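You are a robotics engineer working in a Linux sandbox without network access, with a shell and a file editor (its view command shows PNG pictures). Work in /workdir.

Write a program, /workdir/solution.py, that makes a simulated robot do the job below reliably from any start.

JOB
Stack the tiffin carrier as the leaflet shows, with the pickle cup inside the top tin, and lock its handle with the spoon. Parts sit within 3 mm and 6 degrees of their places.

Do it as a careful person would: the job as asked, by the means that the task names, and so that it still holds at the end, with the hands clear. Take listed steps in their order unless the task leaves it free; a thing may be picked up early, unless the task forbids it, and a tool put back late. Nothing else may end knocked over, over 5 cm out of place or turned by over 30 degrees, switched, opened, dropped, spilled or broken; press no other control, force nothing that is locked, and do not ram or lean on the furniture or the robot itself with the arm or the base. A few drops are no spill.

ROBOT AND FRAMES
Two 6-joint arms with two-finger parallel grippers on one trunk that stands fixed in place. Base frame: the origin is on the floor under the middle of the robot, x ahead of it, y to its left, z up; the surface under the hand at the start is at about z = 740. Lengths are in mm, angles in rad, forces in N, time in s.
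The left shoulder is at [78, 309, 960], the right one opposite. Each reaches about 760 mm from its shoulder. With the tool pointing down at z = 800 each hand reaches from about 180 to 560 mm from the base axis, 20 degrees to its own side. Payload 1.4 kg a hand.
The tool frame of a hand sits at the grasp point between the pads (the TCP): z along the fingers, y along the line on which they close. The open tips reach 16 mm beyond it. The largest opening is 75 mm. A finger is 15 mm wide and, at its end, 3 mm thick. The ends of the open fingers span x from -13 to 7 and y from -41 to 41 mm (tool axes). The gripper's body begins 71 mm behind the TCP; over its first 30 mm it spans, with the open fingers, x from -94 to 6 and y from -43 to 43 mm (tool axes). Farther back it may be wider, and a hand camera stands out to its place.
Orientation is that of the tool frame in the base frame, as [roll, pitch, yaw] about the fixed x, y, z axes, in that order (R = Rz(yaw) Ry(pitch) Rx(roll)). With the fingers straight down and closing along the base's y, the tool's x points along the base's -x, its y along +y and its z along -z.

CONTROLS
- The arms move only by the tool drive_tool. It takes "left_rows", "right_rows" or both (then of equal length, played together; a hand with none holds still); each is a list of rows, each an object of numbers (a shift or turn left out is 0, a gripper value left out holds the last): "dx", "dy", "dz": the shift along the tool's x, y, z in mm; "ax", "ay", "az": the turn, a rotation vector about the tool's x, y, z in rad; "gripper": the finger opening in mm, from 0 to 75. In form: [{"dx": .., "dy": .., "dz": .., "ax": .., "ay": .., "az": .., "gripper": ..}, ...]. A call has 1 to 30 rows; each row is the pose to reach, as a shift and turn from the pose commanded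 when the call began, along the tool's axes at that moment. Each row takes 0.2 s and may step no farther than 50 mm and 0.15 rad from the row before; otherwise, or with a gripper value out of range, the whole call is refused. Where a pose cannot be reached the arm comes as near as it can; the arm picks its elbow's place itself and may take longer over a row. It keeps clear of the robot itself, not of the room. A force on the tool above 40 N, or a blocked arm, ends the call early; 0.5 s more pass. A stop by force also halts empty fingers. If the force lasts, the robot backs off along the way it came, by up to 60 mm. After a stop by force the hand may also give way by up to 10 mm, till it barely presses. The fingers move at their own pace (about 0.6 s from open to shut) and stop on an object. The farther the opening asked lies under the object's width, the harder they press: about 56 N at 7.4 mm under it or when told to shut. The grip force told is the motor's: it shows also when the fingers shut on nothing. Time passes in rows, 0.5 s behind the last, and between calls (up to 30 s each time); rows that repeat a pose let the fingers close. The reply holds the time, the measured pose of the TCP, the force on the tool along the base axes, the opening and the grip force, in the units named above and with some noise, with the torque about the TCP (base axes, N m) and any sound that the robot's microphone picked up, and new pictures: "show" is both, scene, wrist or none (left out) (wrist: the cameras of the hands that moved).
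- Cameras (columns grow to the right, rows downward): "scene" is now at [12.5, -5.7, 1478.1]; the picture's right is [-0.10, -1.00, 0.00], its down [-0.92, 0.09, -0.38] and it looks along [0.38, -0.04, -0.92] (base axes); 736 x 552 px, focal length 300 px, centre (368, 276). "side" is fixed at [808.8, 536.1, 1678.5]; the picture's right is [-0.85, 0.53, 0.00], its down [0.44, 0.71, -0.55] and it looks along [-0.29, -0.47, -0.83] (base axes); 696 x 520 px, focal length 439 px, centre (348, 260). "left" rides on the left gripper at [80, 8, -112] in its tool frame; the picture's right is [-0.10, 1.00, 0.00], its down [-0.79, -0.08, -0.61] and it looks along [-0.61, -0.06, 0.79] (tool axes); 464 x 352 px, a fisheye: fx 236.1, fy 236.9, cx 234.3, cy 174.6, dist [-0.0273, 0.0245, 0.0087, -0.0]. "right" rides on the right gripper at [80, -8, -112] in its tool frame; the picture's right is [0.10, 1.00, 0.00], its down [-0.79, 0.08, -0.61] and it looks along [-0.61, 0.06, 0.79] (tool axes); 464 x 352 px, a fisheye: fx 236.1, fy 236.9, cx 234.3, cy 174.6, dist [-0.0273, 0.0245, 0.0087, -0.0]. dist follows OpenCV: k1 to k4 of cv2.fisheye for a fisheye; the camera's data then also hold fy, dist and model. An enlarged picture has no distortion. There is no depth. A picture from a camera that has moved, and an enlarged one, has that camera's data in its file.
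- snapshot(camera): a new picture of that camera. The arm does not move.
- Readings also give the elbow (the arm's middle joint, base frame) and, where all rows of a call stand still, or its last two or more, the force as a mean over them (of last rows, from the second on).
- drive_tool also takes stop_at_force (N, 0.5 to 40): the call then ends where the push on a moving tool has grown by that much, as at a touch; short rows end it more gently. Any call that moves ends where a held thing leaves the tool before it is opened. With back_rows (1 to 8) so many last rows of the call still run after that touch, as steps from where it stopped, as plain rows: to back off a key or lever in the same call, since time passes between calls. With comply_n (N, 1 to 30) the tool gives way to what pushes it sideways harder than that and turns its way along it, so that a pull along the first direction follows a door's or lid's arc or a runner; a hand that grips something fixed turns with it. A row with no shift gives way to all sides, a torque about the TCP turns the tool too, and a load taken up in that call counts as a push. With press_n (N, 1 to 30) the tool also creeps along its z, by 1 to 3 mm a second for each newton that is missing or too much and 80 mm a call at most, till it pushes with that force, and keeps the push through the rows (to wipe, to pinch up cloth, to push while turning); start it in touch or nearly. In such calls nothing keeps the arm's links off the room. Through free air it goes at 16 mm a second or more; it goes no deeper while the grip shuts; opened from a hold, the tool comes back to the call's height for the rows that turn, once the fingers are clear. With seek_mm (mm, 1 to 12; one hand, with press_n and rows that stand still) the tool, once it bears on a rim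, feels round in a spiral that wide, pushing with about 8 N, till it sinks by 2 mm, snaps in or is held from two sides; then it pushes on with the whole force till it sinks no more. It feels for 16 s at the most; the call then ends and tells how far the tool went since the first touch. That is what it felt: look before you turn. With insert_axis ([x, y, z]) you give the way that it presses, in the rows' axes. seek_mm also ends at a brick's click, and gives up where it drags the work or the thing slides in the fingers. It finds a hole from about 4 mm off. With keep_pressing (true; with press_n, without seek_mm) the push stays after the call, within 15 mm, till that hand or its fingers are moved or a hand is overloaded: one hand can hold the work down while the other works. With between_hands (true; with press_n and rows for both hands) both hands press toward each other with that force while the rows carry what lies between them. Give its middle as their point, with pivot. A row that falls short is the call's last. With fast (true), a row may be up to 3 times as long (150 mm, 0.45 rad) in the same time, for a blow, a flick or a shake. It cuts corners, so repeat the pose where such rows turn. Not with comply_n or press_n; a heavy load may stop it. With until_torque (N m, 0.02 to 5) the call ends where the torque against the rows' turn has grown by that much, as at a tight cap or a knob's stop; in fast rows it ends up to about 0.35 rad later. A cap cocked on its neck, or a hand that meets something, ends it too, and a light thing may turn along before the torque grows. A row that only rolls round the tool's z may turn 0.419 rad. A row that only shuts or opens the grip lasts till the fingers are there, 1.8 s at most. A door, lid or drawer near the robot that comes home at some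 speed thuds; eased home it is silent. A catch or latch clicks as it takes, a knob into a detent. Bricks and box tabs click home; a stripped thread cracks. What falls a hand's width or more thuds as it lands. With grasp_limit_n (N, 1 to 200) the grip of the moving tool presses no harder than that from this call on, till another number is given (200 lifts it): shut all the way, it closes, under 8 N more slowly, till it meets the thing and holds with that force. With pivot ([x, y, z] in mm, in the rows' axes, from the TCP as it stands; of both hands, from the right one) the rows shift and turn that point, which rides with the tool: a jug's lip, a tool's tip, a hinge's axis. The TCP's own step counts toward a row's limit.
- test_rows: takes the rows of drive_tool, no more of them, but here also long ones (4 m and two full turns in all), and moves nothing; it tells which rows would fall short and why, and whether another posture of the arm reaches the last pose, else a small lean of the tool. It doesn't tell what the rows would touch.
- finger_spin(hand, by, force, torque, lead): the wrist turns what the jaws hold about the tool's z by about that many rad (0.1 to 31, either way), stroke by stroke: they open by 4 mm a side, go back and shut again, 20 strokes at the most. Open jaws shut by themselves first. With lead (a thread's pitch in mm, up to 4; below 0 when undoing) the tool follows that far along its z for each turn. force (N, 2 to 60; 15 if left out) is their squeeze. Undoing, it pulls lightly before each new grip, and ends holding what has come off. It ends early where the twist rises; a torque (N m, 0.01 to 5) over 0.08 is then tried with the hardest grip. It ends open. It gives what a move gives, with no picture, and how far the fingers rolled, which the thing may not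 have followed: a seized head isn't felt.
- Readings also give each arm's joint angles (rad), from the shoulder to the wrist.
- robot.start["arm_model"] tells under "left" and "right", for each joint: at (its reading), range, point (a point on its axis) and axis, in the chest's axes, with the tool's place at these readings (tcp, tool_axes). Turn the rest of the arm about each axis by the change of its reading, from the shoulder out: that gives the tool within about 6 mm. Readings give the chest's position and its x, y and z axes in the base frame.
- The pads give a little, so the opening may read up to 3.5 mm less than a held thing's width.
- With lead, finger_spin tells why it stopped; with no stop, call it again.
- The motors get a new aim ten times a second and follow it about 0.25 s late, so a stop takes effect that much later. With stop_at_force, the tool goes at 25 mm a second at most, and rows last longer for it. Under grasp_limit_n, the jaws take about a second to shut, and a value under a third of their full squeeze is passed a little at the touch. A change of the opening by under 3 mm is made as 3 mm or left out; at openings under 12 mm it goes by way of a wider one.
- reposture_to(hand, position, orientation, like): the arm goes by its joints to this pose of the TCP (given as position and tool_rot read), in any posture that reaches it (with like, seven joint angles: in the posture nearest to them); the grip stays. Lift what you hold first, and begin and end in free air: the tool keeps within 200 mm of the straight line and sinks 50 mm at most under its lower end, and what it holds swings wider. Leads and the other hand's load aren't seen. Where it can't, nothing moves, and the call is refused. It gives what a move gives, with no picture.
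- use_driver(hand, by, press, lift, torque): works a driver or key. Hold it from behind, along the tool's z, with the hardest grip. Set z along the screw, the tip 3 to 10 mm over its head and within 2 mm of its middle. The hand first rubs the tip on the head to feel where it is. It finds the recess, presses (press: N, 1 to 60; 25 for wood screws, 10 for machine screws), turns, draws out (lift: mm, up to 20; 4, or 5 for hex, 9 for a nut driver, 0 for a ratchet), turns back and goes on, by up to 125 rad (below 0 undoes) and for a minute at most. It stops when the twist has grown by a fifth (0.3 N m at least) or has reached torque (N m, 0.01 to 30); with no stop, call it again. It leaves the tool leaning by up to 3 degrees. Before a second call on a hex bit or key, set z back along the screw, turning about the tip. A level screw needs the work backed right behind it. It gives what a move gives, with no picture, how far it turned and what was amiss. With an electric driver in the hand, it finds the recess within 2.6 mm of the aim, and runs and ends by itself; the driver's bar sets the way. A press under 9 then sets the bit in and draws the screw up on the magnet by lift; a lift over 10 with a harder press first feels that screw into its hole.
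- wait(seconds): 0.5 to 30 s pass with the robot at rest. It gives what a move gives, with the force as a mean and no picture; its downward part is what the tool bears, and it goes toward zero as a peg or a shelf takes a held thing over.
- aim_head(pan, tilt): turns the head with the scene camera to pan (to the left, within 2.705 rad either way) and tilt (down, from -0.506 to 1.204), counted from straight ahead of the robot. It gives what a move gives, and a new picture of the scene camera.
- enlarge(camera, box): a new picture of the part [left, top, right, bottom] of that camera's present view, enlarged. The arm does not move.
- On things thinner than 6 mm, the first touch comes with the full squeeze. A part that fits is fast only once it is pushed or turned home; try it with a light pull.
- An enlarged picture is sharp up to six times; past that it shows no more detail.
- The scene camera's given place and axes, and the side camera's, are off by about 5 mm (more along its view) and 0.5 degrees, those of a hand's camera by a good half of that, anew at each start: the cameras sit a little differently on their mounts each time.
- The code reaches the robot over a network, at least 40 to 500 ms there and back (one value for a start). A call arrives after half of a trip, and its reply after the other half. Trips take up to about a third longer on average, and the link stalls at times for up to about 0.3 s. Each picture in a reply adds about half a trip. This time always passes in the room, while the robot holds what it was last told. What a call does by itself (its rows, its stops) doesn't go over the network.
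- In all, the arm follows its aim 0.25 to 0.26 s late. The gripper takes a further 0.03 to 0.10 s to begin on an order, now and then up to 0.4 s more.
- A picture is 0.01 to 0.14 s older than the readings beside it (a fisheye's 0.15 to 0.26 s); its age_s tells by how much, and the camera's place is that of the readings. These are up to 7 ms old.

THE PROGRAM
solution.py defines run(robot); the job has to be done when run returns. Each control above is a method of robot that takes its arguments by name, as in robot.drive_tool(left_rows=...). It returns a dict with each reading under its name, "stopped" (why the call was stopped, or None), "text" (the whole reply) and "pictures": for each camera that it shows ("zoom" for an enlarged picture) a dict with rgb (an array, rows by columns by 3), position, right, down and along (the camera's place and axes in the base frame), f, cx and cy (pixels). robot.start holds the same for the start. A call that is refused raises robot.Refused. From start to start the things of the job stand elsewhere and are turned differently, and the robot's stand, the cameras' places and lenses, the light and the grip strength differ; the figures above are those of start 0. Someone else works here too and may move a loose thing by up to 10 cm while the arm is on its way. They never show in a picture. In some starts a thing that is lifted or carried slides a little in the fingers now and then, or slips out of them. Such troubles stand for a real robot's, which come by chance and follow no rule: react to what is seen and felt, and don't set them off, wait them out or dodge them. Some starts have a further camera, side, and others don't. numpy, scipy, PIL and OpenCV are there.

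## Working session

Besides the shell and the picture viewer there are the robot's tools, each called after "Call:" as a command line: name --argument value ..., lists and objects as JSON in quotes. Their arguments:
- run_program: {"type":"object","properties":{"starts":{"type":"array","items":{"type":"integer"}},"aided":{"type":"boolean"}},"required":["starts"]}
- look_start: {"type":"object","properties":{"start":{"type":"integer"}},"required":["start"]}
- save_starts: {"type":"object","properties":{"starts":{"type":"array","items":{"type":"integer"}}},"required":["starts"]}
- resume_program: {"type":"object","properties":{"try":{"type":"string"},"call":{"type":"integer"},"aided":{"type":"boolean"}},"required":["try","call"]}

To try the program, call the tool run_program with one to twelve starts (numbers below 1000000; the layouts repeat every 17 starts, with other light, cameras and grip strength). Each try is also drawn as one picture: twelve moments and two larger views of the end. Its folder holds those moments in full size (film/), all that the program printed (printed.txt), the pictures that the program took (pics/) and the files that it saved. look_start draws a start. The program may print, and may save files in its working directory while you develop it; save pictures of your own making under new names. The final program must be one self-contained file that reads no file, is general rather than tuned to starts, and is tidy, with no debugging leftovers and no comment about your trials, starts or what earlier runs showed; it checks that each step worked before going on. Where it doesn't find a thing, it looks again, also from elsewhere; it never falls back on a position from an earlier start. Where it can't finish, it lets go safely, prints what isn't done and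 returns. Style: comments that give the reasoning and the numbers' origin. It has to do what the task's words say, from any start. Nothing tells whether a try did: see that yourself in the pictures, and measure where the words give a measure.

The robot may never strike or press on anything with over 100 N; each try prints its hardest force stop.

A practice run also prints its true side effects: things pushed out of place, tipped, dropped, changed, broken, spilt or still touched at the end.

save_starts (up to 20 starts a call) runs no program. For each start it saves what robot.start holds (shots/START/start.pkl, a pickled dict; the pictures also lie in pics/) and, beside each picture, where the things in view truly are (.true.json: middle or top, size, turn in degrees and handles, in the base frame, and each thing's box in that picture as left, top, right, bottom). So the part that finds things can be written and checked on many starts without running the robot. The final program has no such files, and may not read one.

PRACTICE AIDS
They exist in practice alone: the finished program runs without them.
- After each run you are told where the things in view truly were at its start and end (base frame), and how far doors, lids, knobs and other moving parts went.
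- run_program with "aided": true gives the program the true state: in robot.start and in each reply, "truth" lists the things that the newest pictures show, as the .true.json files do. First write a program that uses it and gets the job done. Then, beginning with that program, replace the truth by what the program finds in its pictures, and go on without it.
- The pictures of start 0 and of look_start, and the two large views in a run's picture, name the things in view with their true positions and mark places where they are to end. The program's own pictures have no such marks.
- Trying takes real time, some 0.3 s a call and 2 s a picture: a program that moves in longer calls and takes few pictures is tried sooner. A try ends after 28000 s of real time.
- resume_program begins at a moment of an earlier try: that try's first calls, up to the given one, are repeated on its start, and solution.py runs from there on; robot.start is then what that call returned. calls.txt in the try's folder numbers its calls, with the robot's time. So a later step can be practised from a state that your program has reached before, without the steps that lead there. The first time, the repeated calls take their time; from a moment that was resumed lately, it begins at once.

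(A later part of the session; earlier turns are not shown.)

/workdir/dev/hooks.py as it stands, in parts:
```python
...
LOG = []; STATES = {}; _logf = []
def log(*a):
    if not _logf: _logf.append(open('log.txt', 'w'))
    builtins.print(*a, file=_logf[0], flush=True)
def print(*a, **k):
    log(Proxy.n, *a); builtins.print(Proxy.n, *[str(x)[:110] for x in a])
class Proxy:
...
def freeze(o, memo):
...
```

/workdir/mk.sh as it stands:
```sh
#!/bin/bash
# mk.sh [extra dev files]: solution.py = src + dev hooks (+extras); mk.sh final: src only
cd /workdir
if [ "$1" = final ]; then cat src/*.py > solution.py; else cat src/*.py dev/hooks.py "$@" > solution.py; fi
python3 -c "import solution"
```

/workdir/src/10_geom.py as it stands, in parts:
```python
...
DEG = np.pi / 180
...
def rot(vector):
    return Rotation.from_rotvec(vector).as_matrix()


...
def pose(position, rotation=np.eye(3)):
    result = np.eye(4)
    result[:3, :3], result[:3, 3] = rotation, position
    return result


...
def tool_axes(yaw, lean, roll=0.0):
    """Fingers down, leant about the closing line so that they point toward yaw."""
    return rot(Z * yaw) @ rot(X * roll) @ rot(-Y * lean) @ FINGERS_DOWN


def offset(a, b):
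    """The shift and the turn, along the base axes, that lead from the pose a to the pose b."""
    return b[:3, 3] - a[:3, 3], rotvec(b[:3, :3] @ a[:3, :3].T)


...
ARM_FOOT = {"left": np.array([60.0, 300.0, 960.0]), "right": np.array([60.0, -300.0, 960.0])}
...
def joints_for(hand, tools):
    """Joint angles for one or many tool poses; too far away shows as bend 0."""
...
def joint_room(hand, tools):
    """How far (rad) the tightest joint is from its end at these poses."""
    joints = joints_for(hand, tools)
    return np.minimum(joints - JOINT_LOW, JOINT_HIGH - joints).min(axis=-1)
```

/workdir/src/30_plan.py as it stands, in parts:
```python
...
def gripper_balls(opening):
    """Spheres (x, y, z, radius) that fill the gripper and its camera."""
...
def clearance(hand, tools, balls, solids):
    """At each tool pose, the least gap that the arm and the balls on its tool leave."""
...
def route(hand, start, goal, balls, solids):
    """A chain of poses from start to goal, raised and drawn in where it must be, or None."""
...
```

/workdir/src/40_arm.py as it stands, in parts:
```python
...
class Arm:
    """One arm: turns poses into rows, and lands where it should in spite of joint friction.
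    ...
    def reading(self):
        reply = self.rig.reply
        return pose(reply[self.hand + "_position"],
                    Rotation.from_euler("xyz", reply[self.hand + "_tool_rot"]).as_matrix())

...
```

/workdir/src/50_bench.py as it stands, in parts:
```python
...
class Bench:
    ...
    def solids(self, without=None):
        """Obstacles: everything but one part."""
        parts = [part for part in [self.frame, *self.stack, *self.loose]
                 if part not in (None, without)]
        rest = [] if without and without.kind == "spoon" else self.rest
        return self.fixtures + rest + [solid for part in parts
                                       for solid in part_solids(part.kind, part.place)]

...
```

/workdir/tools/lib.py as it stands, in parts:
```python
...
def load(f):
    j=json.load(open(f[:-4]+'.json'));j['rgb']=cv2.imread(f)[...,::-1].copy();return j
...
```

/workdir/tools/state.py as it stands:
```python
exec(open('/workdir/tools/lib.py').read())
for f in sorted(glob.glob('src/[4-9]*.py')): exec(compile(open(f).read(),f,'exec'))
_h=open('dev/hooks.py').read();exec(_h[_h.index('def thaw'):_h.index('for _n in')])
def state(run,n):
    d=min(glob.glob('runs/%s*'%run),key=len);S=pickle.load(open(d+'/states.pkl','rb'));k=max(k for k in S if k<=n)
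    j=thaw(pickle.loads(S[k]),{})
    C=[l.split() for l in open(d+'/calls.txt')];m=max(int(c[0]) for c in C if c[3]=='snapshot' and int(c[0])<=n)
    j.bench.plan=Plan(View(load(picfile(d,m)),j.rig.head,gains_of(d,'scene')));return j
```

```bash
cd /workdir && cat src/50_bench.py
```

```text
# ------------------------------------------------------------------- bench
# The leaflet's steps, each with the height of the seated part's foot over the table.

LAYERS = [("tin", 5.0), ("lid", 35.3), ("tin", 51.4), ("lid", 81.7), ("tin", 97.8),
          ("cup", 102.5), ("lid", 128.1), ("handle", 148.1)]
# The spoon lies on the windows' sills; the leaflet shows its shank centred on the stack.
SPOON_SEAT = pose((20, 0, SILL + SHANK_RADIUS))
PLATE = corners((35, 0, 850), (128, 445, 0))  # hides the table's near edge from the head


def hanging(pitch):
    """From its seat, the spoon with its bowl sunk till the first window's top holds it."""
    corner = np.array([POST_X - 1.5, 0, SILL + WINDOW]) - SPOON_SEAT[:3, 3]
    return pose(corner, rot(pitch * Y)) @ pose((-corner[0], 0, -SHANK_RADIUS))


def settled(place):
    """The pose of the spoon in the posts, with its roll put right.

    The bowl's underside adds to its outline, so the head reads the roll a little high. The shank
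    lies on one of its twelve flats, unless it is level and leans on the windows' sides.
    """
    roll = 0.88 * roll_of(place) - DEG
    off_flat = wrap(roll - 15 * DEG, 30 * DEG)
    if abs(off_flat) < 2.5 * DEG or abs(place[2, 0]) > 5 * DEG:
        roll -= off_flat
    return rolled(place, roll - roll_of(place))


class Part:
    def __init__(self, kind, place):
        self.kind, self.place = kind, place

    @property
    def body(self):
        return apply(self.place, part_body(self.kind))

    @property
    def out_from_plate(self):
        """The shift that it needs in order to rise past the robot's plate."""
        return X * max(PLATE_FRONT + 37 - self.body[:, 0].min(), 0) / 2

    def distance(self, place):
        return norm(self.place[:2, 3] - place[:2, 3])


class Bench:
    """What is known of the table: where the parts are, and what the arms must keep off."""

    def __init__(self, rig):
        self.rig = rig
        self.frame, self.loose = None, []
        self.layers = []  # the seated parts, in the frame's axes
        self.plan = Plan(rig.overview())
        self.table = self.plan.table_bounds()
        if self.table is None:
            raise Setback("the table isn't in view")
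        # Walls may stand just beyond the table's edges.
        _, far, right, left = self.table
        self.fixtures = ROBOT + [block(far + 30, 2000, -2000, 2000, 0, 2000),
                                 block(-500, 2000, -2000, right - 40, 0, 2000),
                                 block(-500, 2000, left + 40, 2000, 0, 2000)]
        self.rest = []  # the spoon's rest, taken to be under the spoon where that is first seen

    @property
    def stack(self):
        return [Part(part.kind, self.frame.place @ part.place) for part in self.layers]

    def solids(self, without=None):
        """Obstacles: everything but one part."""
        parts = [part for part in [self.frame, *self.stack, *self.loose]
                 if part not in (None, without)]
        rest = [] if without and without.kind == "spoon" else self.rest
        return self.fixtures + rest + [solid for part in parts
                                       for solid in part_solids(part.kind, part.place)]

    def stack_body(self, layers):
        """In the frame's axes, what so many layers hide of it; its posts stand outside them."""
        tops = [z + HEIGHT[kind] for kind, z in LAYERS[:layers] if kind in ("tin", "lid")]
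        return [drum(RADIUS["tin"] + 0.5, 8, max(tops))] if tops else []

    def hiders(self, part):
        """In the part's axes, the bodies of the stack that may stand in front of it."""
        if part is self.frame:
            return self.stack_body(len(self.layers))
        if part.kind != "spoon" or part.place[2, 3] < TABLE + 100:
            return []
        bodies = [corners((x, 0, 165), (2, 7.5, 12)) for x in (-POST_X, POST_X)]
        bodies += [corners((0, 0, 190), (10, 33, 5)), corners((0, -28, 172), (10, 5, 19))]  # arch
        return [apply(inv(part.place) @ self.frame.place, body) for body in bodies]

    def tin_round(self, part):
        """The stacked tin in which this lid or cup has its foot, or None."""
        return next((tin for tin in self.stack if tin.kind == "tin" and part.kind in ROUND
                     and tin.distance(part.place) < 40
                     and 0 < part.place[2, 3] - tin.place[2, 3] < HEIGHT["tin"]), None)

    def model(self, part, close=False):
        """Which edges a part shows depends on what is round it, and on how close the camera is."""
        low = part.place[2, 3] < TABLE + 45
        if part.kind == "spoon" and low and close:
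            return "spoon on table"
        if part.kind == "tin" and low and not close and self.frame.distance(part.place) < 30:
            return "tin on frame"
        return part.kind + " in tin" * bool(self.tin_round(part))

    def examine(self, kind, guess, span=22, spread=STANDING, turn=None, riders=(), camera="scene"):
        """A close look at what may be a part."""
        view = self.rig.enlarged(camera, Part(kind, guess).body, span + 14)
        turn = turn or (90 * DEG if kind in ("tin", "frame") else 8 * DEG)
        close, lying = camera != "scene", np.eye(4)
        model = self.model(Part(kind, guess), close)
        search = view, span, spread, turn, riders, [] if close else [PLATE]
        if kind == "spoon":
            beside = np.array(list(itertools.product(range(-35, 26, 12), (-11, 11), [-8])))
            on_rest = view.shows_wood(apply(guess, beside)).mean() > 0.2  # one side may be hidden
            lying = ON_REST if on_rest else OFF_REST
            fit = Fit(guess)
            for end in (0, np.pi):  # with its bowl on edge, its ends look much alike
                if fit.share < 0.8:
                    place = standing(kind, spun(guess, end), view.eye, lying=lying)
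                    fit = likeliest([fit, locate_rolled(model, place, *search)])
            fit.place = rolled(fit.place, roll_of(lying) - roll_of(fit.place))  # as grasps expect
        else:
            fit = locate(model, guess, *search)
        if close:  # a hand's height and tilt are less sure than the table's
            fit.place = standing(kind, fit.place, view.eye, lying=lying)
        if kind in ("tin", "lid"):  # their rims are alike, so the colour inside has to agree
            inside = view.project(apply(fit.place, ring(35, HEIGHT[kind], 0)[:, :3]))
            red, green, _ = np.median(sample(view.rgb, inside), axis=0)
            if (green > 1.45 * red) != (kind == "lid"):  # a lid's is twice as strong
                return Fit(guess)
        return fit

    def first_survey(self):
        """Finds the parts and tall things, and corrects the head camera's pose by them.

        The frame's posts show its tilt, and the parts' feet its height.
        """
        self.find_frame(UNLEVELLED)
        self.find_loose(UNLEVELLED)
        eye = self.rig.head[:3, 3]
        fix = pose(eye, turn_onto(self.frame.place[:3, 2], Z)) @ pose(-eye)
        feet = [(fix @ part.place)[2, 3] for part in [self.frame, *self.loose]
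                if part.kind in ("frame", "tin", "lid")]
        fix = shifted(fix, Z * (TABLE - np.median(feet)))
        self.rig.head = self.plan.view.place = fix @ self.rig.head
        for part in [self.frame, *self.loose]:
            part.place = standing(part.kind, fix @ part.place, self.rig.head[:3, 3])
        for near, _, right, left in self.plan.tall_things(self.table):
            self.fixtures.append(block(near, 2000, right, left, TABLE, TABLE + 280))

    def find_loose(self, spread=STANDING):
        """Looks over the table; a part that lies where it was known to isn't examined anew."""
        self.plan = Plan(self.rig.overview())
        known, self.loose = self.loose, []
        wanted = [kind for kind, _ in LAYERS[len(self.layers):]] + ["spoon"]
        guesses = {kind: self.plan.candidates(kind, wanted.count(kind) + 3)
                   for kind in ("lid", "tin", "handle", "cup", "spoon") if kind in wanted}
        self.loose = [part for part in known
                      if any(part.distance(guess) < 9 for guess in guesses.get(part.kind, ()))]
        for kind in guesses:
            for guess in guesses[kind]:
                if (len(self.parts_of(kind)) < wanted.count(kind)
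                        and not self.behind_stack(guess)
                        and all(part.distance(guess) > 30 for part in self.loose)):
                    fit = self.examine(kind, guess, spread=spread)
                    if convincing(kind, fit):
                        self.loose.append(Part(kind, fit.place))
        for part in known:  # one that shows nowhere else may just be hidden
            if (len(self.parts_of(part.kind)) < wanted.count(part.kind)
                    and all(other.distance(part.place) > 30 for other in self.loose)):
                self.loose.append(part)
        self.note_rest()

    def find_under(self, hand, kind):
        """Looks for a part on the table under a hand's camera."""
        x, y, _ = self.rig.camera(hand)[:3, 3]
        plan = Plan(self.rig.enlarged(hand, corners((x + 70, y, TABLE), (110, 330, 0)), 0))
        for guess in plan.candidates(kind, 3):
            fit = self.examine(kind, guess, spread=FREE, camera=hand)
            if convincing(kind, fit) and self.frame.distance(fit.place) > 60:
                self.loose.append(Part(kind, fit.place))
                break
        self.note_rest()

    def behind_stack(self, place):
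        view = self.plan.view
        bodies = self.stack_body(len(self.layers)) + [drum(RADIUS["frame"], 0, 8)]
        return view.covered(view.project(place[None, :3, 3]),
                            [apply(self.frame.place, body) for body in bodies])[0]

    def note_rest(self):
        for spoon in self.parts_of("spoon"):
            self.rest = self.rest or [Solid(spoon.place, (-5, 0, -9), (50, 20, 12))]

    def past_block(self, spoon):
        """How far toward the bowl the hold has to go, if it has slid over a block of the rest."""
        for rest in self.rest:
            along, across, _ = apply(inv(rest.place) @ spoon.place, SHANK_HOLD * X[None])[0]
            if abs(across) < 28 and 29 < abs(along) < 61:
                return (61 if along > 0 else -25) - along
        return 0.0

    def parts_of(self, kind):
        return [part for part in self.loose if part.kind == kind]

    def forget(self, part):
        self.loose = [other for other in self.loose if other is not part]

    def find_frame(self, spread=UPRIGHT):
        """Finds the frame; of its two like poses, that whose y points away from the head."""
        riders = self.stack_body(len(self.layers) + 1) if self.frame else []
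        best = self.frame and self.examine("frame", self.frame.place, 20, spread, 30 * DEG, riders)
        if not best or best.share < 0.62:
            # It is new to us or has been moved: whatever tops it shows where to look.
            self.plan = Plan(self.rig.overview())
            tops = [("frame", 0.0)] + [layer for layer in LAYERS[:len(self.layers) + 1]
                                       if layer[0] in ("tin", "lid")]
            for kind, lift in tops[-2:] if self.frame else tops[:1]:
                for guess in self.plan.candidates(kind, 5, lift):
                    if not best or best.share < 0.8:
                        fit = self.examine("frame", shifted(guess, -Z * lift), 22, spread,
                                           riders=riders)
                        best = fit if not best or fit.seen > best.seen else best
        if not best or not best.good:
            raise Setback("the frame isn't in view")
        place = matched("frame", best.place, self.facing_head(best.place[:3, 3]))
        self.frame = self.frame or Part("frame", place)
        self.frame.place = place

    def with_frame(self, place):
        """A function that tells where this pose has got to, if it goes with the frame."""
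        in_frame = inv(self.frame.place) @ place
        return lambda: self.frame.place @ in_frame

    def facing_head(self, spot):
        x, y, _ = spot - self.rig.head[:3, 3]
        return level(spot, np.arctan2(y, x) - np.pi / 2)

    def seat(self):
        """Where the next layer belongs. A tin has some play, and its lid and cup go by it."""
        kind, z = LAYERS[len(self.layers)]
        tins = [part.place[:3, 3] * [1, 1, 0] for part in self.layers if part.kind == "tin"]
        play = tins[-1] * {"lid": 1, "cup": 0.5}.get(kind, 0) if tins else 0 * Z
        return self.frame.place @ pose(play + Z * z)

    def next_layer(self):
        """The next layer's part if it is on the stack, well seated or not; else None."""
        kind, seat = LAYERS[len(self.layers)][0], self.seat()
        span, spread = (32, spreads(50, 1, 1, 1)) if kind == "cup" else (15, FREE)
        for lift in (0,) if kind == "cup" else (0, 22):
            fit = self.examine(kind, shifted(seat, Z * lift), span, spread, 20 * DEG)
            if (fit.share > 0.6 and self.frame.distance(fit.place) < span
                    and fit.place[2, 3] > seat[2, 3] - 8):
                return Part(kind, matched(kind, fit.place, seat))
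        return None

    def accept(self, part):
        """Counts the next layer's part as stacked if it is well within 3 mm and 6 degrees."""
        seat = self.seat()
        shift, turn = offset(seat, part.place)
        # Distance is what the camera judges worst, so the place is taken at the seat's height.
        place = standing(part.kind, part.place, self.rig.head[:3, 3], seat[2, 3])
        # Only the cup is free to stand off centre; what is down and level is held by its seat.
        seated = (norm(offset(seat, place)[0]) < (1.8 if part.kind == "cup" else 3.8)
                  and shift[2] < (5 if part.kind == "handle" else 2.5)  # black looks 2 mm nearer
                  and norm(turn[:2]) < (2.5 if part.kind == "handle" else 1.6) * DEG)
        if seated:
            self.layers.append(Part(part.kind, inv(self.frame.place) @ place))
        return seated

    def cup_has_slid(self):
        """If the cup is on top, looks whether it is still in place; if not, it is next again."""
        if not self.layers or self.layers[-1].kind != "cup":
            return False
        self.layers.pop()
        cup = self.next_layer()
        return not (cup and self.accept(cup))

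    def spoon_seat(self):
        return self.frame.place @ SPOON_SEAT

    def spoon_in_posts(self):
        """The spoon if it is in a post's window, home or not; else None."""
        seat, best = self.spoon_seat(), Fit(None)
        # Through one window only, it hangs over the handle's end, and may tip the handle too.
        lies = [(seat @ pose(short * X), spreads(50, 0.3, 0.3, 5, roll=8)) for short in (3, 27)]
        lies += [(seat @ hanging(pitch * DEG) @ pose(short * X), spreads(50, 2, 3, 5, roll=8))
                 for pitch in (17, 26) for short in (45, 68)]
        view = self.rig.enlarged("scene", np.vstack([Part("spoon", g).body for g, _ in lies]), 15)
        for rolls in ((-15, 0, 15), (-45, 45), (-75, 75)):  # the likeliest first
            for (guess, spread), roll in itertools.product(lies, rolls):
                bodies = [apply(guess, body) for body in self.hiders(Part("spoon", guess))]
                guess = rolled(guess, roll * DEG)
                fit = locate("spoon", guess, view, 18, spread, 10 * DEG, bodies=bodies)
                guess = guess @ pose((inv(guess) @ fit.place)[0, 3] * X)  # slid through the window
                fit = refine(fit.place, [("spoon", view, bodies)], spread, (1.6, 1.0, 0.8), guess)
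                best = fit if fit.seen > best.seen and fit.place[2, 2] > 0 else best
            if best.share > 0.8:
                break
        return Part("spoon", settled(best.place)) if convincing("spoon", best) else None

    def free_spots(self, part, keep_off):
        """Places of bare table with room for the part, 190 mm or more from keep_off."""
        room = norm(part_body(part.kind)[:, :2]).max() + 22
        spots = np.stack(np.meshgrid(Plan.XS, Plan.YS, [TABLE], indexing="ij"), -1)[::6, ::6, 0]
        x, y = spots[..., 0], spots[..., 1]
        # A tin's wall mirrors the table and passes for it, so the known parts are kept off too.
        free = np.minimum.reduce([self.plan.free_radius()[::6, ::6]] + [
            solid.distance(spots) for other in [self.frame, *self.loose] if other is not part
            for solid in part_solids(other.kind, other.place)])
        return spots[(250 < x) & (x < 620) & (abs(y) < 640)
                     & (norm(spots[..., :2] - keep_off[:2, 3]) > 190)
                     & ((free > room) | (norm(spots[..., :2] - part.place[:2, 3]) < 13))]


def convincing(kind, fit):
    """Other things pass for a rim far more easily than for the handle or the spoon."""
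    return fit.share > {"handle": 0.48, "spoon": 0.55}.get(kind, 0.68) and fit.seen > 0.45


def standing(kind, place, eye, floor=TABLE, lying=None):
    """The pose slid along the line of sight till the part stands level on a floor."""
    if lying is None:
        lying = np.eye(4) if kind != "spoon" else ON_REST if place[2, 3] > TABLE + 10 else OFF_REST
    rim = Z * HEIGHT[kind] * (kind in RADIUS)
    middle = apply(place, rim[None])[0]
    middle += (middle - eye) * (floor + lying[2, 3] - place[2, 3]) / (middle - eye)[2]
    return level((*middle[:2], floor), yaw_of(place)) @ lying


def matched(kind, place, other):
    """Of the poses that look alike by the part's symmetry, the one turned most like other."""
    turn = wrap(yaw_of(other) - yaw_of(place))
    return spun(place, turn if kind in ROUND else np.round(turn / np.pi) * np.pi)
```

```bash
cd /workdir && grep -l "would meet" runs/0[3-4]*/log.txt | while read f; do echo $f $(grep -c "would meet" $f); done; grep -E "^ *(59[6-9]|60[0-3]|63[6-9]|64[0-6]) " runs/048_start144/calls.txt | cut -c1-260; grep -E "TAKE" runs/048_start144/log.txt | tail -3; grep -B1 -A6 "TAKE 545" runs/048_start144/log.txt | cut -c1-200
```

```text
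runs/034_start13/log.txt 5
runs/034_start4/log.txt 2
runs/034_start6/log.txt 7
runs/034_start8/log.txt 7
runs/034_start9/log.txt 9
runs/035_start8/log.txt 1
runs/036_start8/log.txt 5
runs/039_start8/log.txt 1
runs/041_start72/log.txt 1
runs/041_start76/log.txt 10
runs/043_start81/log.txt 2
runs/043_start89/log.txt 1
runs/044_start106/log.txt 1
runs/044_start108/log.txt 7
runs/044_start110/log.txt 3
runs/044_start98/log.txt 1
runs/045_start110/log.txt 1
runs/048_start144/log.txt 6
596 1123.5 s drive_tool
597 1123.7 s enlarge
598 1125.2 s drive_tool
599 1126.2 s drive_tool
600 1128.4 s drive_tool
601 1130.7 s drive_tool
602 1131.7 s reposture_to
603 1138.2 s drive_tool
636 1210.5 s drive_tool
637 1210.8 s enlarge
638 1212.5 s drive_tool
639 1214.4 s drive_tool
640 1217.0 s drive_tool
641 1218.0 s reposture_to
642 1220.7 s drive_tool
643 1223.4 s drive_tool
644 1225.0 s drive_tool
645 1226.5 s drive_tool
646 1228.0 s drive_tool
TAKE 545 t=1009 spoon right [185.9 208.5 761. ] -> [347.1 -68.6 899.2] lean 30 cost 3.1 [-15.  -45.  -52.5]
TAKE 583 t=1092 spoon right [187.3 201.4 761. ] -> [347.  -68.6 899.3] lean 30 cost 4.5 [-15.  -45.  -52.5]
TAKE 616 t=1166 spoon right [188.2 198.8 761. ] -> [346.9 -68.6 899.4] lean 20 cost 4.3 [-15.  -45.  -52.5]
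 544 examine    spoon on table 0.58/0.58 [185.7 194.2 771.6] t78.7 y90 d[ -0.3 -14.8  10.6] r[-10.4   3.5  -0.2] F[-2 -2 -2] T 181 210 761 y-90 t15
TAKE 545 t=1009 spoon right [185.9 208.5 761. ] -> [347.1 -68.6 899.2] lean 30 cost 3.1 [-15.  -45.  -52.5]
   grip 546 15 -> 15.3 shift [ 0. -0. -0.] skew [-0. -0. -0.] sag [-0.1 -0.5 -0.3  0.1  0.2  0.1] F [ 0.6 -1.1  0.4]
 548 sight_part spoon on table 0.93/0.81 [173.5 222.8 770.5] t16.4 y-89 d[-12.4  14.3   9.5] r[ 2.2 -1.3  0.9] F[4 4 0] T 181 210 761 y-90 t15
 552 sight_part spoon on table 0.92/0.92 [186.8 209.9 762.9] t15.0 y-90 d[0.9 1.3 1.9] r[ 0.3 -0.  -0.3] F[-1 -3  1] T 181 210 761 y-90 t15
 556 sight_part spoon on table 0.94/0.94 [185.5 208.7 761.4] t15.0 y-90 d[-0.4  0.2  0.4] r[ 0.2 -0.  -0. ] F[ 2  2 -1] T 181 210 761 y-90 t15
 559 sight_part spoon on table 0.91/0.91 [184.8 209.3 761.2] t14.8 y-90 d[-1.1  0.8  0.2] r[ 0.1  0.2 -0.1] F[2 3 0] T 181 210 761 y-90 t15
 563 sight_part spoon on table 0.91/0.91 [186.3 207.8 760.7] t14.9 y-91 d[ 0.4 -0.7 -0.3] r[-0.   0.1 -0.3] F[-2 -3  1] T 181 209 761 y-90 t15
```

```bash
cd /workdir && cat src/10_geom.py | sed -n 1,185p
```

```text
import contextlib
import copy
import itertools
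import re

import cv2
import numpy as np
from scipy.spatial.transform import Rotation

# ---------------------------------------------------------------- geometry
# Poses are 4 x 4 matrices in the base frame; lengths in mm, angles in rad.

DEG = np.pi / 180
X, Y, Z = np.eye(3)
FINGERS_DOWN = np.diag([-1.0, 1.0, -1.0])


def rot(vector):
    return Rotation.from_rotvec(vector).as_matrix()


def rotvec(matrix):
    return Rotation.from_matrix(matrix).as_rotvec()


def pose(position, rotation=np.eye(3)):
    result = np.eye(4)
    result[:3, :3], result[:3, 3] = rotation, position
    return result


def level(position, yaw=0.0):
    return pose(position, rot(Z * yaw))


def shifted(place, shift):
    result = place.copy()
    result[..., :3, 3] += shift
    return result


def apply(place, points):
    """Points (n, 3) in the axes of one or many poses, told in the base frame."""
    return points @ np.swapaxes(place[..., :3, :3], -1, -2) + place[..., None, :3, 3]


def yaw_of(place):
    return np.arctan2(place[1, 0], place[0, 0])


def spun(place, angle):
    return place @ level((0, 0, 0), angle)


def rolled(place, angle):
    return place @ pose(0 * X, rot(angle * X))


def roll_of(place):
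    return np.arctan2(place[2, 1], place[2, 2])


def tilt_of(place):
    return np.arccos(np.clip(place[2, 2], -1, 1))


def wrap(angle, period=2 * np.pi):
    return (angle + period / 2) % period - period / 2


def norm(vectors):
    return np.linalg.norm(vectors, axis=-1)


def unit(vectors):
    return vectors / np.maximum(norm(vectors), 1e-9)[..., None]


def turn_onto(a, b):
    """The smallest rotation that takes the direction a to the direction b."""
    axis = np.cross(a, b)
    return rot(unit(axis) * np.arctan2(norm(axis), a @ b))


def tool_axes(yaw, lean, roll=0.0):
    """Fingers down, leant about the closing line so that they point toward yaw."""
    return rot(Z * yaw) @ rot(X * roll) @ rot(-Y * lean) @ FINGERS_DOWN


def offset(a, b):
    """The shift and the turn, along the base axes, that lead from the pose a to the pose b."""
    return b[:3, 3] - a[:3, 3], rotvec(b[:3, :3] @ a[:3, :3].T)


def apart(a, b, loose=np.zeros(3)):
    """How far two poses differ, in mm, counting only half along the loose direction.

    A degree counts as 1 mm, as it does at a tin's rim.
    """
    shift, turn = offset(a, b)
    return max(norm(shift - 0.5 * loose * (shift @ loose)), norm(turn) / DEG)


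def between(a, b, share):
    shift, turn = offset(a, b)
    return pose(a[:3, 3] + share * shift, rot(share * turn) @ a[:3, :3])


def straight(a, b):
    return [between(a, b, share) for share in np.linspace(0.08, 1, 12)]


inv = np.linalg.inv

# -------------------------------------------------------------- kinematics
# Link lengths and ranges are those of robot.start["arm_model"]. The joints here are
# swing, shoulder, elbow bend, wrist pitch, wrist side and roll, alike for both arms.

ARM_FOOT = {"left": np.array([60.0, 300.0, 960.0]), "right": np.array([60.0, -300.0, 960.0])}
SHOULDER_OUT, UPPER_ARM, FOREARM, WRIST_DROP = 20.0, 264.0, 252.24, 74.0
WRIST_IN_TOOL = np.array([-44.0, 0.0, -166.3])
FOREARM_KINK, LINK_RADIUS = 0.2402, 40.0
JOINT_LOW = np.array([-2.58, -1.536, 0.2, -1.536, -1.536, -2.059])  # bend 0 is singular
JOINT_HIGH = np.array([2.58, 2.059, 2.81, 1.536, 1.536, 2.059])


def joints_for(hand, tools):
    """Joint angles for one or many tool poses; too far away shows as bend 0."""
    axes = tools[..., :3, :3]
    wrist = tools[..., :3, 3] + axes @ WRIST_IN_TOOL - ARM_FOOT[hand]
    swing = np.arctan2(wrist[..., 1], wrist[..., 0])
    c, s = np.cos(swing)[..., None], np.sin(swing)[..., None]
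    upright = axes @ FINGERS_DOWN
    outward = c * upright[..., 0, :] + s * upright[..., 1, :]
    sideways = c * upright[..., 1, :] - s * upright[..., 0, :]
    pitch = np.arctan2(outward[..., 2], upright[..., 2, 2])
    side = -np.arcsin(np.clip(sideways[..., 2], -1, 1))
    roll = np.arctan2(sideways[..., 0], sideways[..., 1])
    out = norm(wrist[..., :2]) + WRIST_DROP * np.sin(pitch) - SHOULDER_OUT
    up = wrist[..., 2] + WRIST_DROP * np.cos(pitch)
    cosine = (out**2 + up**2 - UPPER_ARM**2 - FOREARM**2) / (2 * UPPER_ARM * FOREARM)
    bend = np.arccos(np.clip(cosine, -1, 1))
    shoulder = np.arctan2(out, up) - np.arctan2(
        FOREARM * np.sin(bend), UPPER_ARM + FOREARM * np.cos(bend))
    wrist_pitch = pitch - shoulder - bend - FOREARM_KINK + np.pi
    return np.stack([swing, shoulder, bend, wrist_pitch, side, roll], axis=-1)


def tools_at(hand, joints):
    """Tool poses for rows of joint angles."""
    swing, shoulder, bend, wrist_pitch, side, roll = np.atleast_2d(joints).T
    pitch = wrist_pitch + shoulder + bend + FOREARM_KINK - np.pi
    out = (SHOULDER_OUT + UPPER_ARM * np.sin(shoulder) + FOREARM * np.sin(shoulder + bend)
           - WRIST_DROP * np.sin(pitch))
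    up = (UPPER_ARM * np.cos(shoulder) + FOREARM * np.cos(shoulder + bend)
          - WRIST_DROP * np.cos(pitch))
    wrist = ARM_FOOT[hand] + np.column_stack([out * np.cos(swing), out * np.sin(swing), up])
    axes = (rot(np.outer(swing, Z)) @ rot(np.outer(pitch, Y)) @ rot(np.outer(side, X))
            @ rot(np.outer(roll, Z)) @ FINGERS_DOWN)
    tools = np.tile(np.eye(4), (len(swing), 1, 1))
    tools[:, :3, :3], tools[:, :3, 3] = axes, wrist - axes @ WRIST_IN_TOOL
    return tools


def link_points(hand, tools):
    """At each tool pose, middles of the wrist's jutting motor, of the wrist and of the forearm."""
    swing, shoulder, bend, wrist_pitch, *_ = joints_for(hand, tools).T[..., None]

    def along(angle):
        return np.sin(angle) * (np.cos(swing) * X + np.sin(swing) * Y) + np.cos(angle) * Z

    end = (ARM_FOOT[hand] + SHOULDER_OUT * along(np.pi / 2) + UPPER_ARM * along(shoulder)
           + FOREARM * along(shoulder + bend))
    wrist = apply(tools, WRIST_IN_TOOL[None])[:, 0]
    slope = shoulder + bend + FOREARM_KINK
    middles = [wrist + 60 * along(slope + wrist_pitch - np.pi / 2), wrist, (wrist + end) / 2]
    middles += [end - back * along(slope) for back in range(0, 250, 48)]
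    return np.stack(middles, axis=1)


def joint_room(hand, tools):
    """How far (rad) the tightest joint is from its end at these poses."""
    joints = joints_for(hand, tools)
    return np.minimum(joints - JOINT_LOW, JOINT_HIGH - joints).min(axis=-1)
```

```bash
cd /workdir && cat exp/e31.py; cat tools/resume.py; cat > /tmp/t1.py <<'E'
exec(open('/workdir/tools/state.py').read())
j=state('048_start144',616)
print(sorted(pickle.load(open('runs/048_start144/states.pkl','rb')))[-5:])
L=[e for e in pickle.load(open('runs/048_start144/log.pkl','rb')) if e['who']=='seen' and e['n']>615]
e=L[-1]; arm=j.arms['right']
print(e['reading'][:3,3], e['tool'][:3,3])
side=-1;edge=abs(j.bench.table[2]);swing = side * np.arcsin(np.clip((edge - 335) / 304, 0.2, 0.9))
park = pose(ARM_FOOT['right'] + rot(Z * swing) @ (200, 0, 30), tool_axes(swing, 0))
j.bench.loose=[]
S=j.bench.solids(); B=gripper_balls(15)
sh=e['tool'][:3,3]-e['reading'][:3,3]
for z in (802,825,847,880):
    t=e['tool'].copy(); t[:3,3]=np.array([180.2,161,z])+sh
    print(z, 'room',joint_room('right',t[None]), joints_for('right',t).round(2), 'gap',clearance('right',t[None],B,S), [round(float(clearance('right',t[None],B,[s])[0])) for s in S], route('right',t,park,B,S) is not None)
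E
python3 /tmp/t1.py
```

```text
def _run(robot):
    rig = Rig(robot); arm = rig.arms['right']; out = []
    for opening in (15, 4):
        arm.grip(opening); arm.grip(opening)
        for (y, yaw), z, roll, lean in itertools.product(((210, -90), (-50, -75), (40, -113)), (750, 761, 772, 790, 830), (-22.5, -30, -37.5, -45, -60), (10, 30)):
            if opening == 4 and (yaw != -90 or lean == 10): continue
            g = Grasp('spoon', 0, X * 18, 4.5, np.pi, lean * DEG, 0, -roll * DEG)
            T = np.array([level((x, y, z - 21), yaw * DEG) @ ON_REST @ g.tool for x in (250, 130)])
            if joint_room('right', T).min() < 0.02: continue
            t = robot.test_rows(right_rows=arm.rows_for(np.array([shifted(T[0], Z * 100), *T])))['text']
            m = re.search(r"row 3: the arm would meet.*?short by ([\d.]+)", t)
            if not m: log(opening, y, z, roll, lean, t[:200]); continue
            S = shifted(T[1], X * float(m[1])); B = gripper_balls(opening)
            out.append((opening, y, yaw, z, roll, lean, 130 + float(m[1]), S))
            log(*out[-1][:-1], '%.1f' % least_gaps(apply(S[None], B[:, :3]), B[:, 3], [plate_moved(0)])[0])
    pickle.dump(out, open('plate.pkl', 'wb'))
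# resume.py RUN CALL [exp.py] : builds solution.py to go on from a saved job state
import sys,glob,pickle,base64,os
d=min(glob.glob('/workdir/runs/%s*'%sys.argv[1]),key=len);S=pickle.load(open(d+'/states.pkl','rb'));n=int(sys.argv[2])
if n not in S: sys.exit('states at %s'%sorted(S))
open('/workdir/exp/res.py','w').write('BLOB, BLOB_N = %r, %d\ndef _run(robot):\n    job = revive(robot, BLOB, BLOB_N)\n    go_on(job)\ndef go_on(job): job.finish()\n'%(base64.b64encode(S[n]),n))
os.system('/workdir/mk.sh exp/res.py '+' '.join(sys.argv[3:]))
[486, 534, 535, 571, 604]
[179.4 170.3 785.5] [198.7 146.5 778.4]
802 room [0.7] [1.1 0.9 1.  0.8 0.6 0.3] gap [17.7] [20, 60, 60, 60, 60, 60, 60, 60, 60, 18, 60, 49, 60, 60, 60, 60, 60, 38, 60, 60, 38, 31, 60, 60, 60, 32, 48, 57] True
825 room [0.7] [1.1 0.9 1.  0.9 0.6 0.3] gap [20.] [20, 60, 60, 60, 60, 60, 60, 60, 60, 36, 60, 58, 60, 60, 60, 60, 60, 51, 60, 60, 50, 32, 60, 60, 60, 32, 60, 54] True
847 room [0.6] [1.1 0.9 0.9 0.9 0.6 0.3] gap [20.] [20, 60, 60, 60, 60, 60, 60, 60, 60, 57, 60, 60, 60, 60, 60, 60, 60, 60, 60, 60, 60, 37, 60, 60, 60, 37, 60, 54] True
880 room [0.5] [1.1 0.8 0.9 1.1 0.6 0.3] gap [20.9] [21, 60, 60, 60, 60, 60, 60, 60, 60, 60, 60, 60, 60, 60, 60, 60, 60, 60, 60, 60, 60, 57, 60, 60, 60, 56, 60, 55] True
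```

```bash
cd /workdir && cat > exp/e34.py <<'E'

_play = Arm.play
def _logged(s, aims, opening=None, **o):
    r = _play(s, aims, opening, **o)
    d, t = offset(s.aim, s.reading)
    log('      play', Proxy.n, len(aims), 'last', aims[-1][:3, 3], 'aim', s.aim[:3, 3], 'reading', s.reading[:3, 3], 'turn', t / DEG, r)
    if r: log(np.array(aims)[:, :3, 3]); LOG.append(dict(who='short', n=Proxy.n, aims=np.array(aims), reading=s.reading, opening=s.opening))
    return r
Arm.play = _logged
_route = route
def route(*a):
    r = _route(*a)
    if r is None: LOG.append(dict(who='route', n=Proxy.n, a=freeze(list(a), {})))
    return r
E
python3 tools/resume.py 048_start144 604 exp/e34.py
```

```text
(no output)
```

Call:
resume_program --try "048_start144" --call 604 --aided true

```text
start 144: the program ran to its end; ended at 1598 s after 238 calls; force stops 0; side effects: none; picture: runs/049_start144/film.png
truly, at the start (base frame, mm): tiffin frame middle [434.0, 162.0, 829.0], turned 177.0 degrees; tiffin tin middle [532.0, 370.0, 764.0], turned -74.0 degrees; tin lid middle [354.0, 348.0, 750.0], turned 49.0 degrees; tiffin tin middle [540.0, -25.0, 764.0], turned 90.0 degrees; tin lid middle [305.0, 3.0, 750.0], turned -83.0 degrees; tiffin tin middle [513.0, 593.0, 764.0], turned 115.0 degrees; tin lid middle [466.0, -208.0, 750.0], turned 125.0 degrees; pickle cup middle [342.0, 532.0, 752.0], turned -148.0 degrees; carrying handle middle [285.0, 165.0, 763.0], turned -116.0 degrees; locking spoon middle [181.0, 210.0, 761.0], turned -90.0 degrees; spoon rest middle [181.0, 215.0, 752.0], turned -90.0 degrees
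truly, at the end (base frame, mm): tiffin frame middle [350.0, 0.0, 829.0], turned 86.0 degrees; tiffin tin middle [351.0, -1.0, 815.0], turned 86.0 degrees; tin lid middle [351.0, -2.0, 878.0], turned 45.0 degrees; tiffin tin middle [351.0, -1.0, 862.0], turned 86.0 degrees; tin lid middle [351.0, -1.0, 832.0], turned -96.0 degrees; tiffin tin middle [352.0, 0.0, 769.0], turned -94.0 degrees; tin lid middle [352.0, 0.0, 785.0], turned 121.0 degrees; pickle cup middle [351.0, 0.0, 854.0], turned 19.0 degrees; carrying handle middle [351.0, 1.0, 912.0], turned -94.0 degrees; locking spoon middle [348.0, -20.0, 896.0], turned -94.0 degrees; spoon rest middle [180.0, 212.0, 752.0], turned -92.0 degrees
626 Trying again: the robot's plate is in the way
629 Trying again: the right arm was stopped: out of reach
657 Trying again: the right arm was stopped: out of reach
spo@616 spo@645 spo@674 spo@743 spo@806 cpu 54
```

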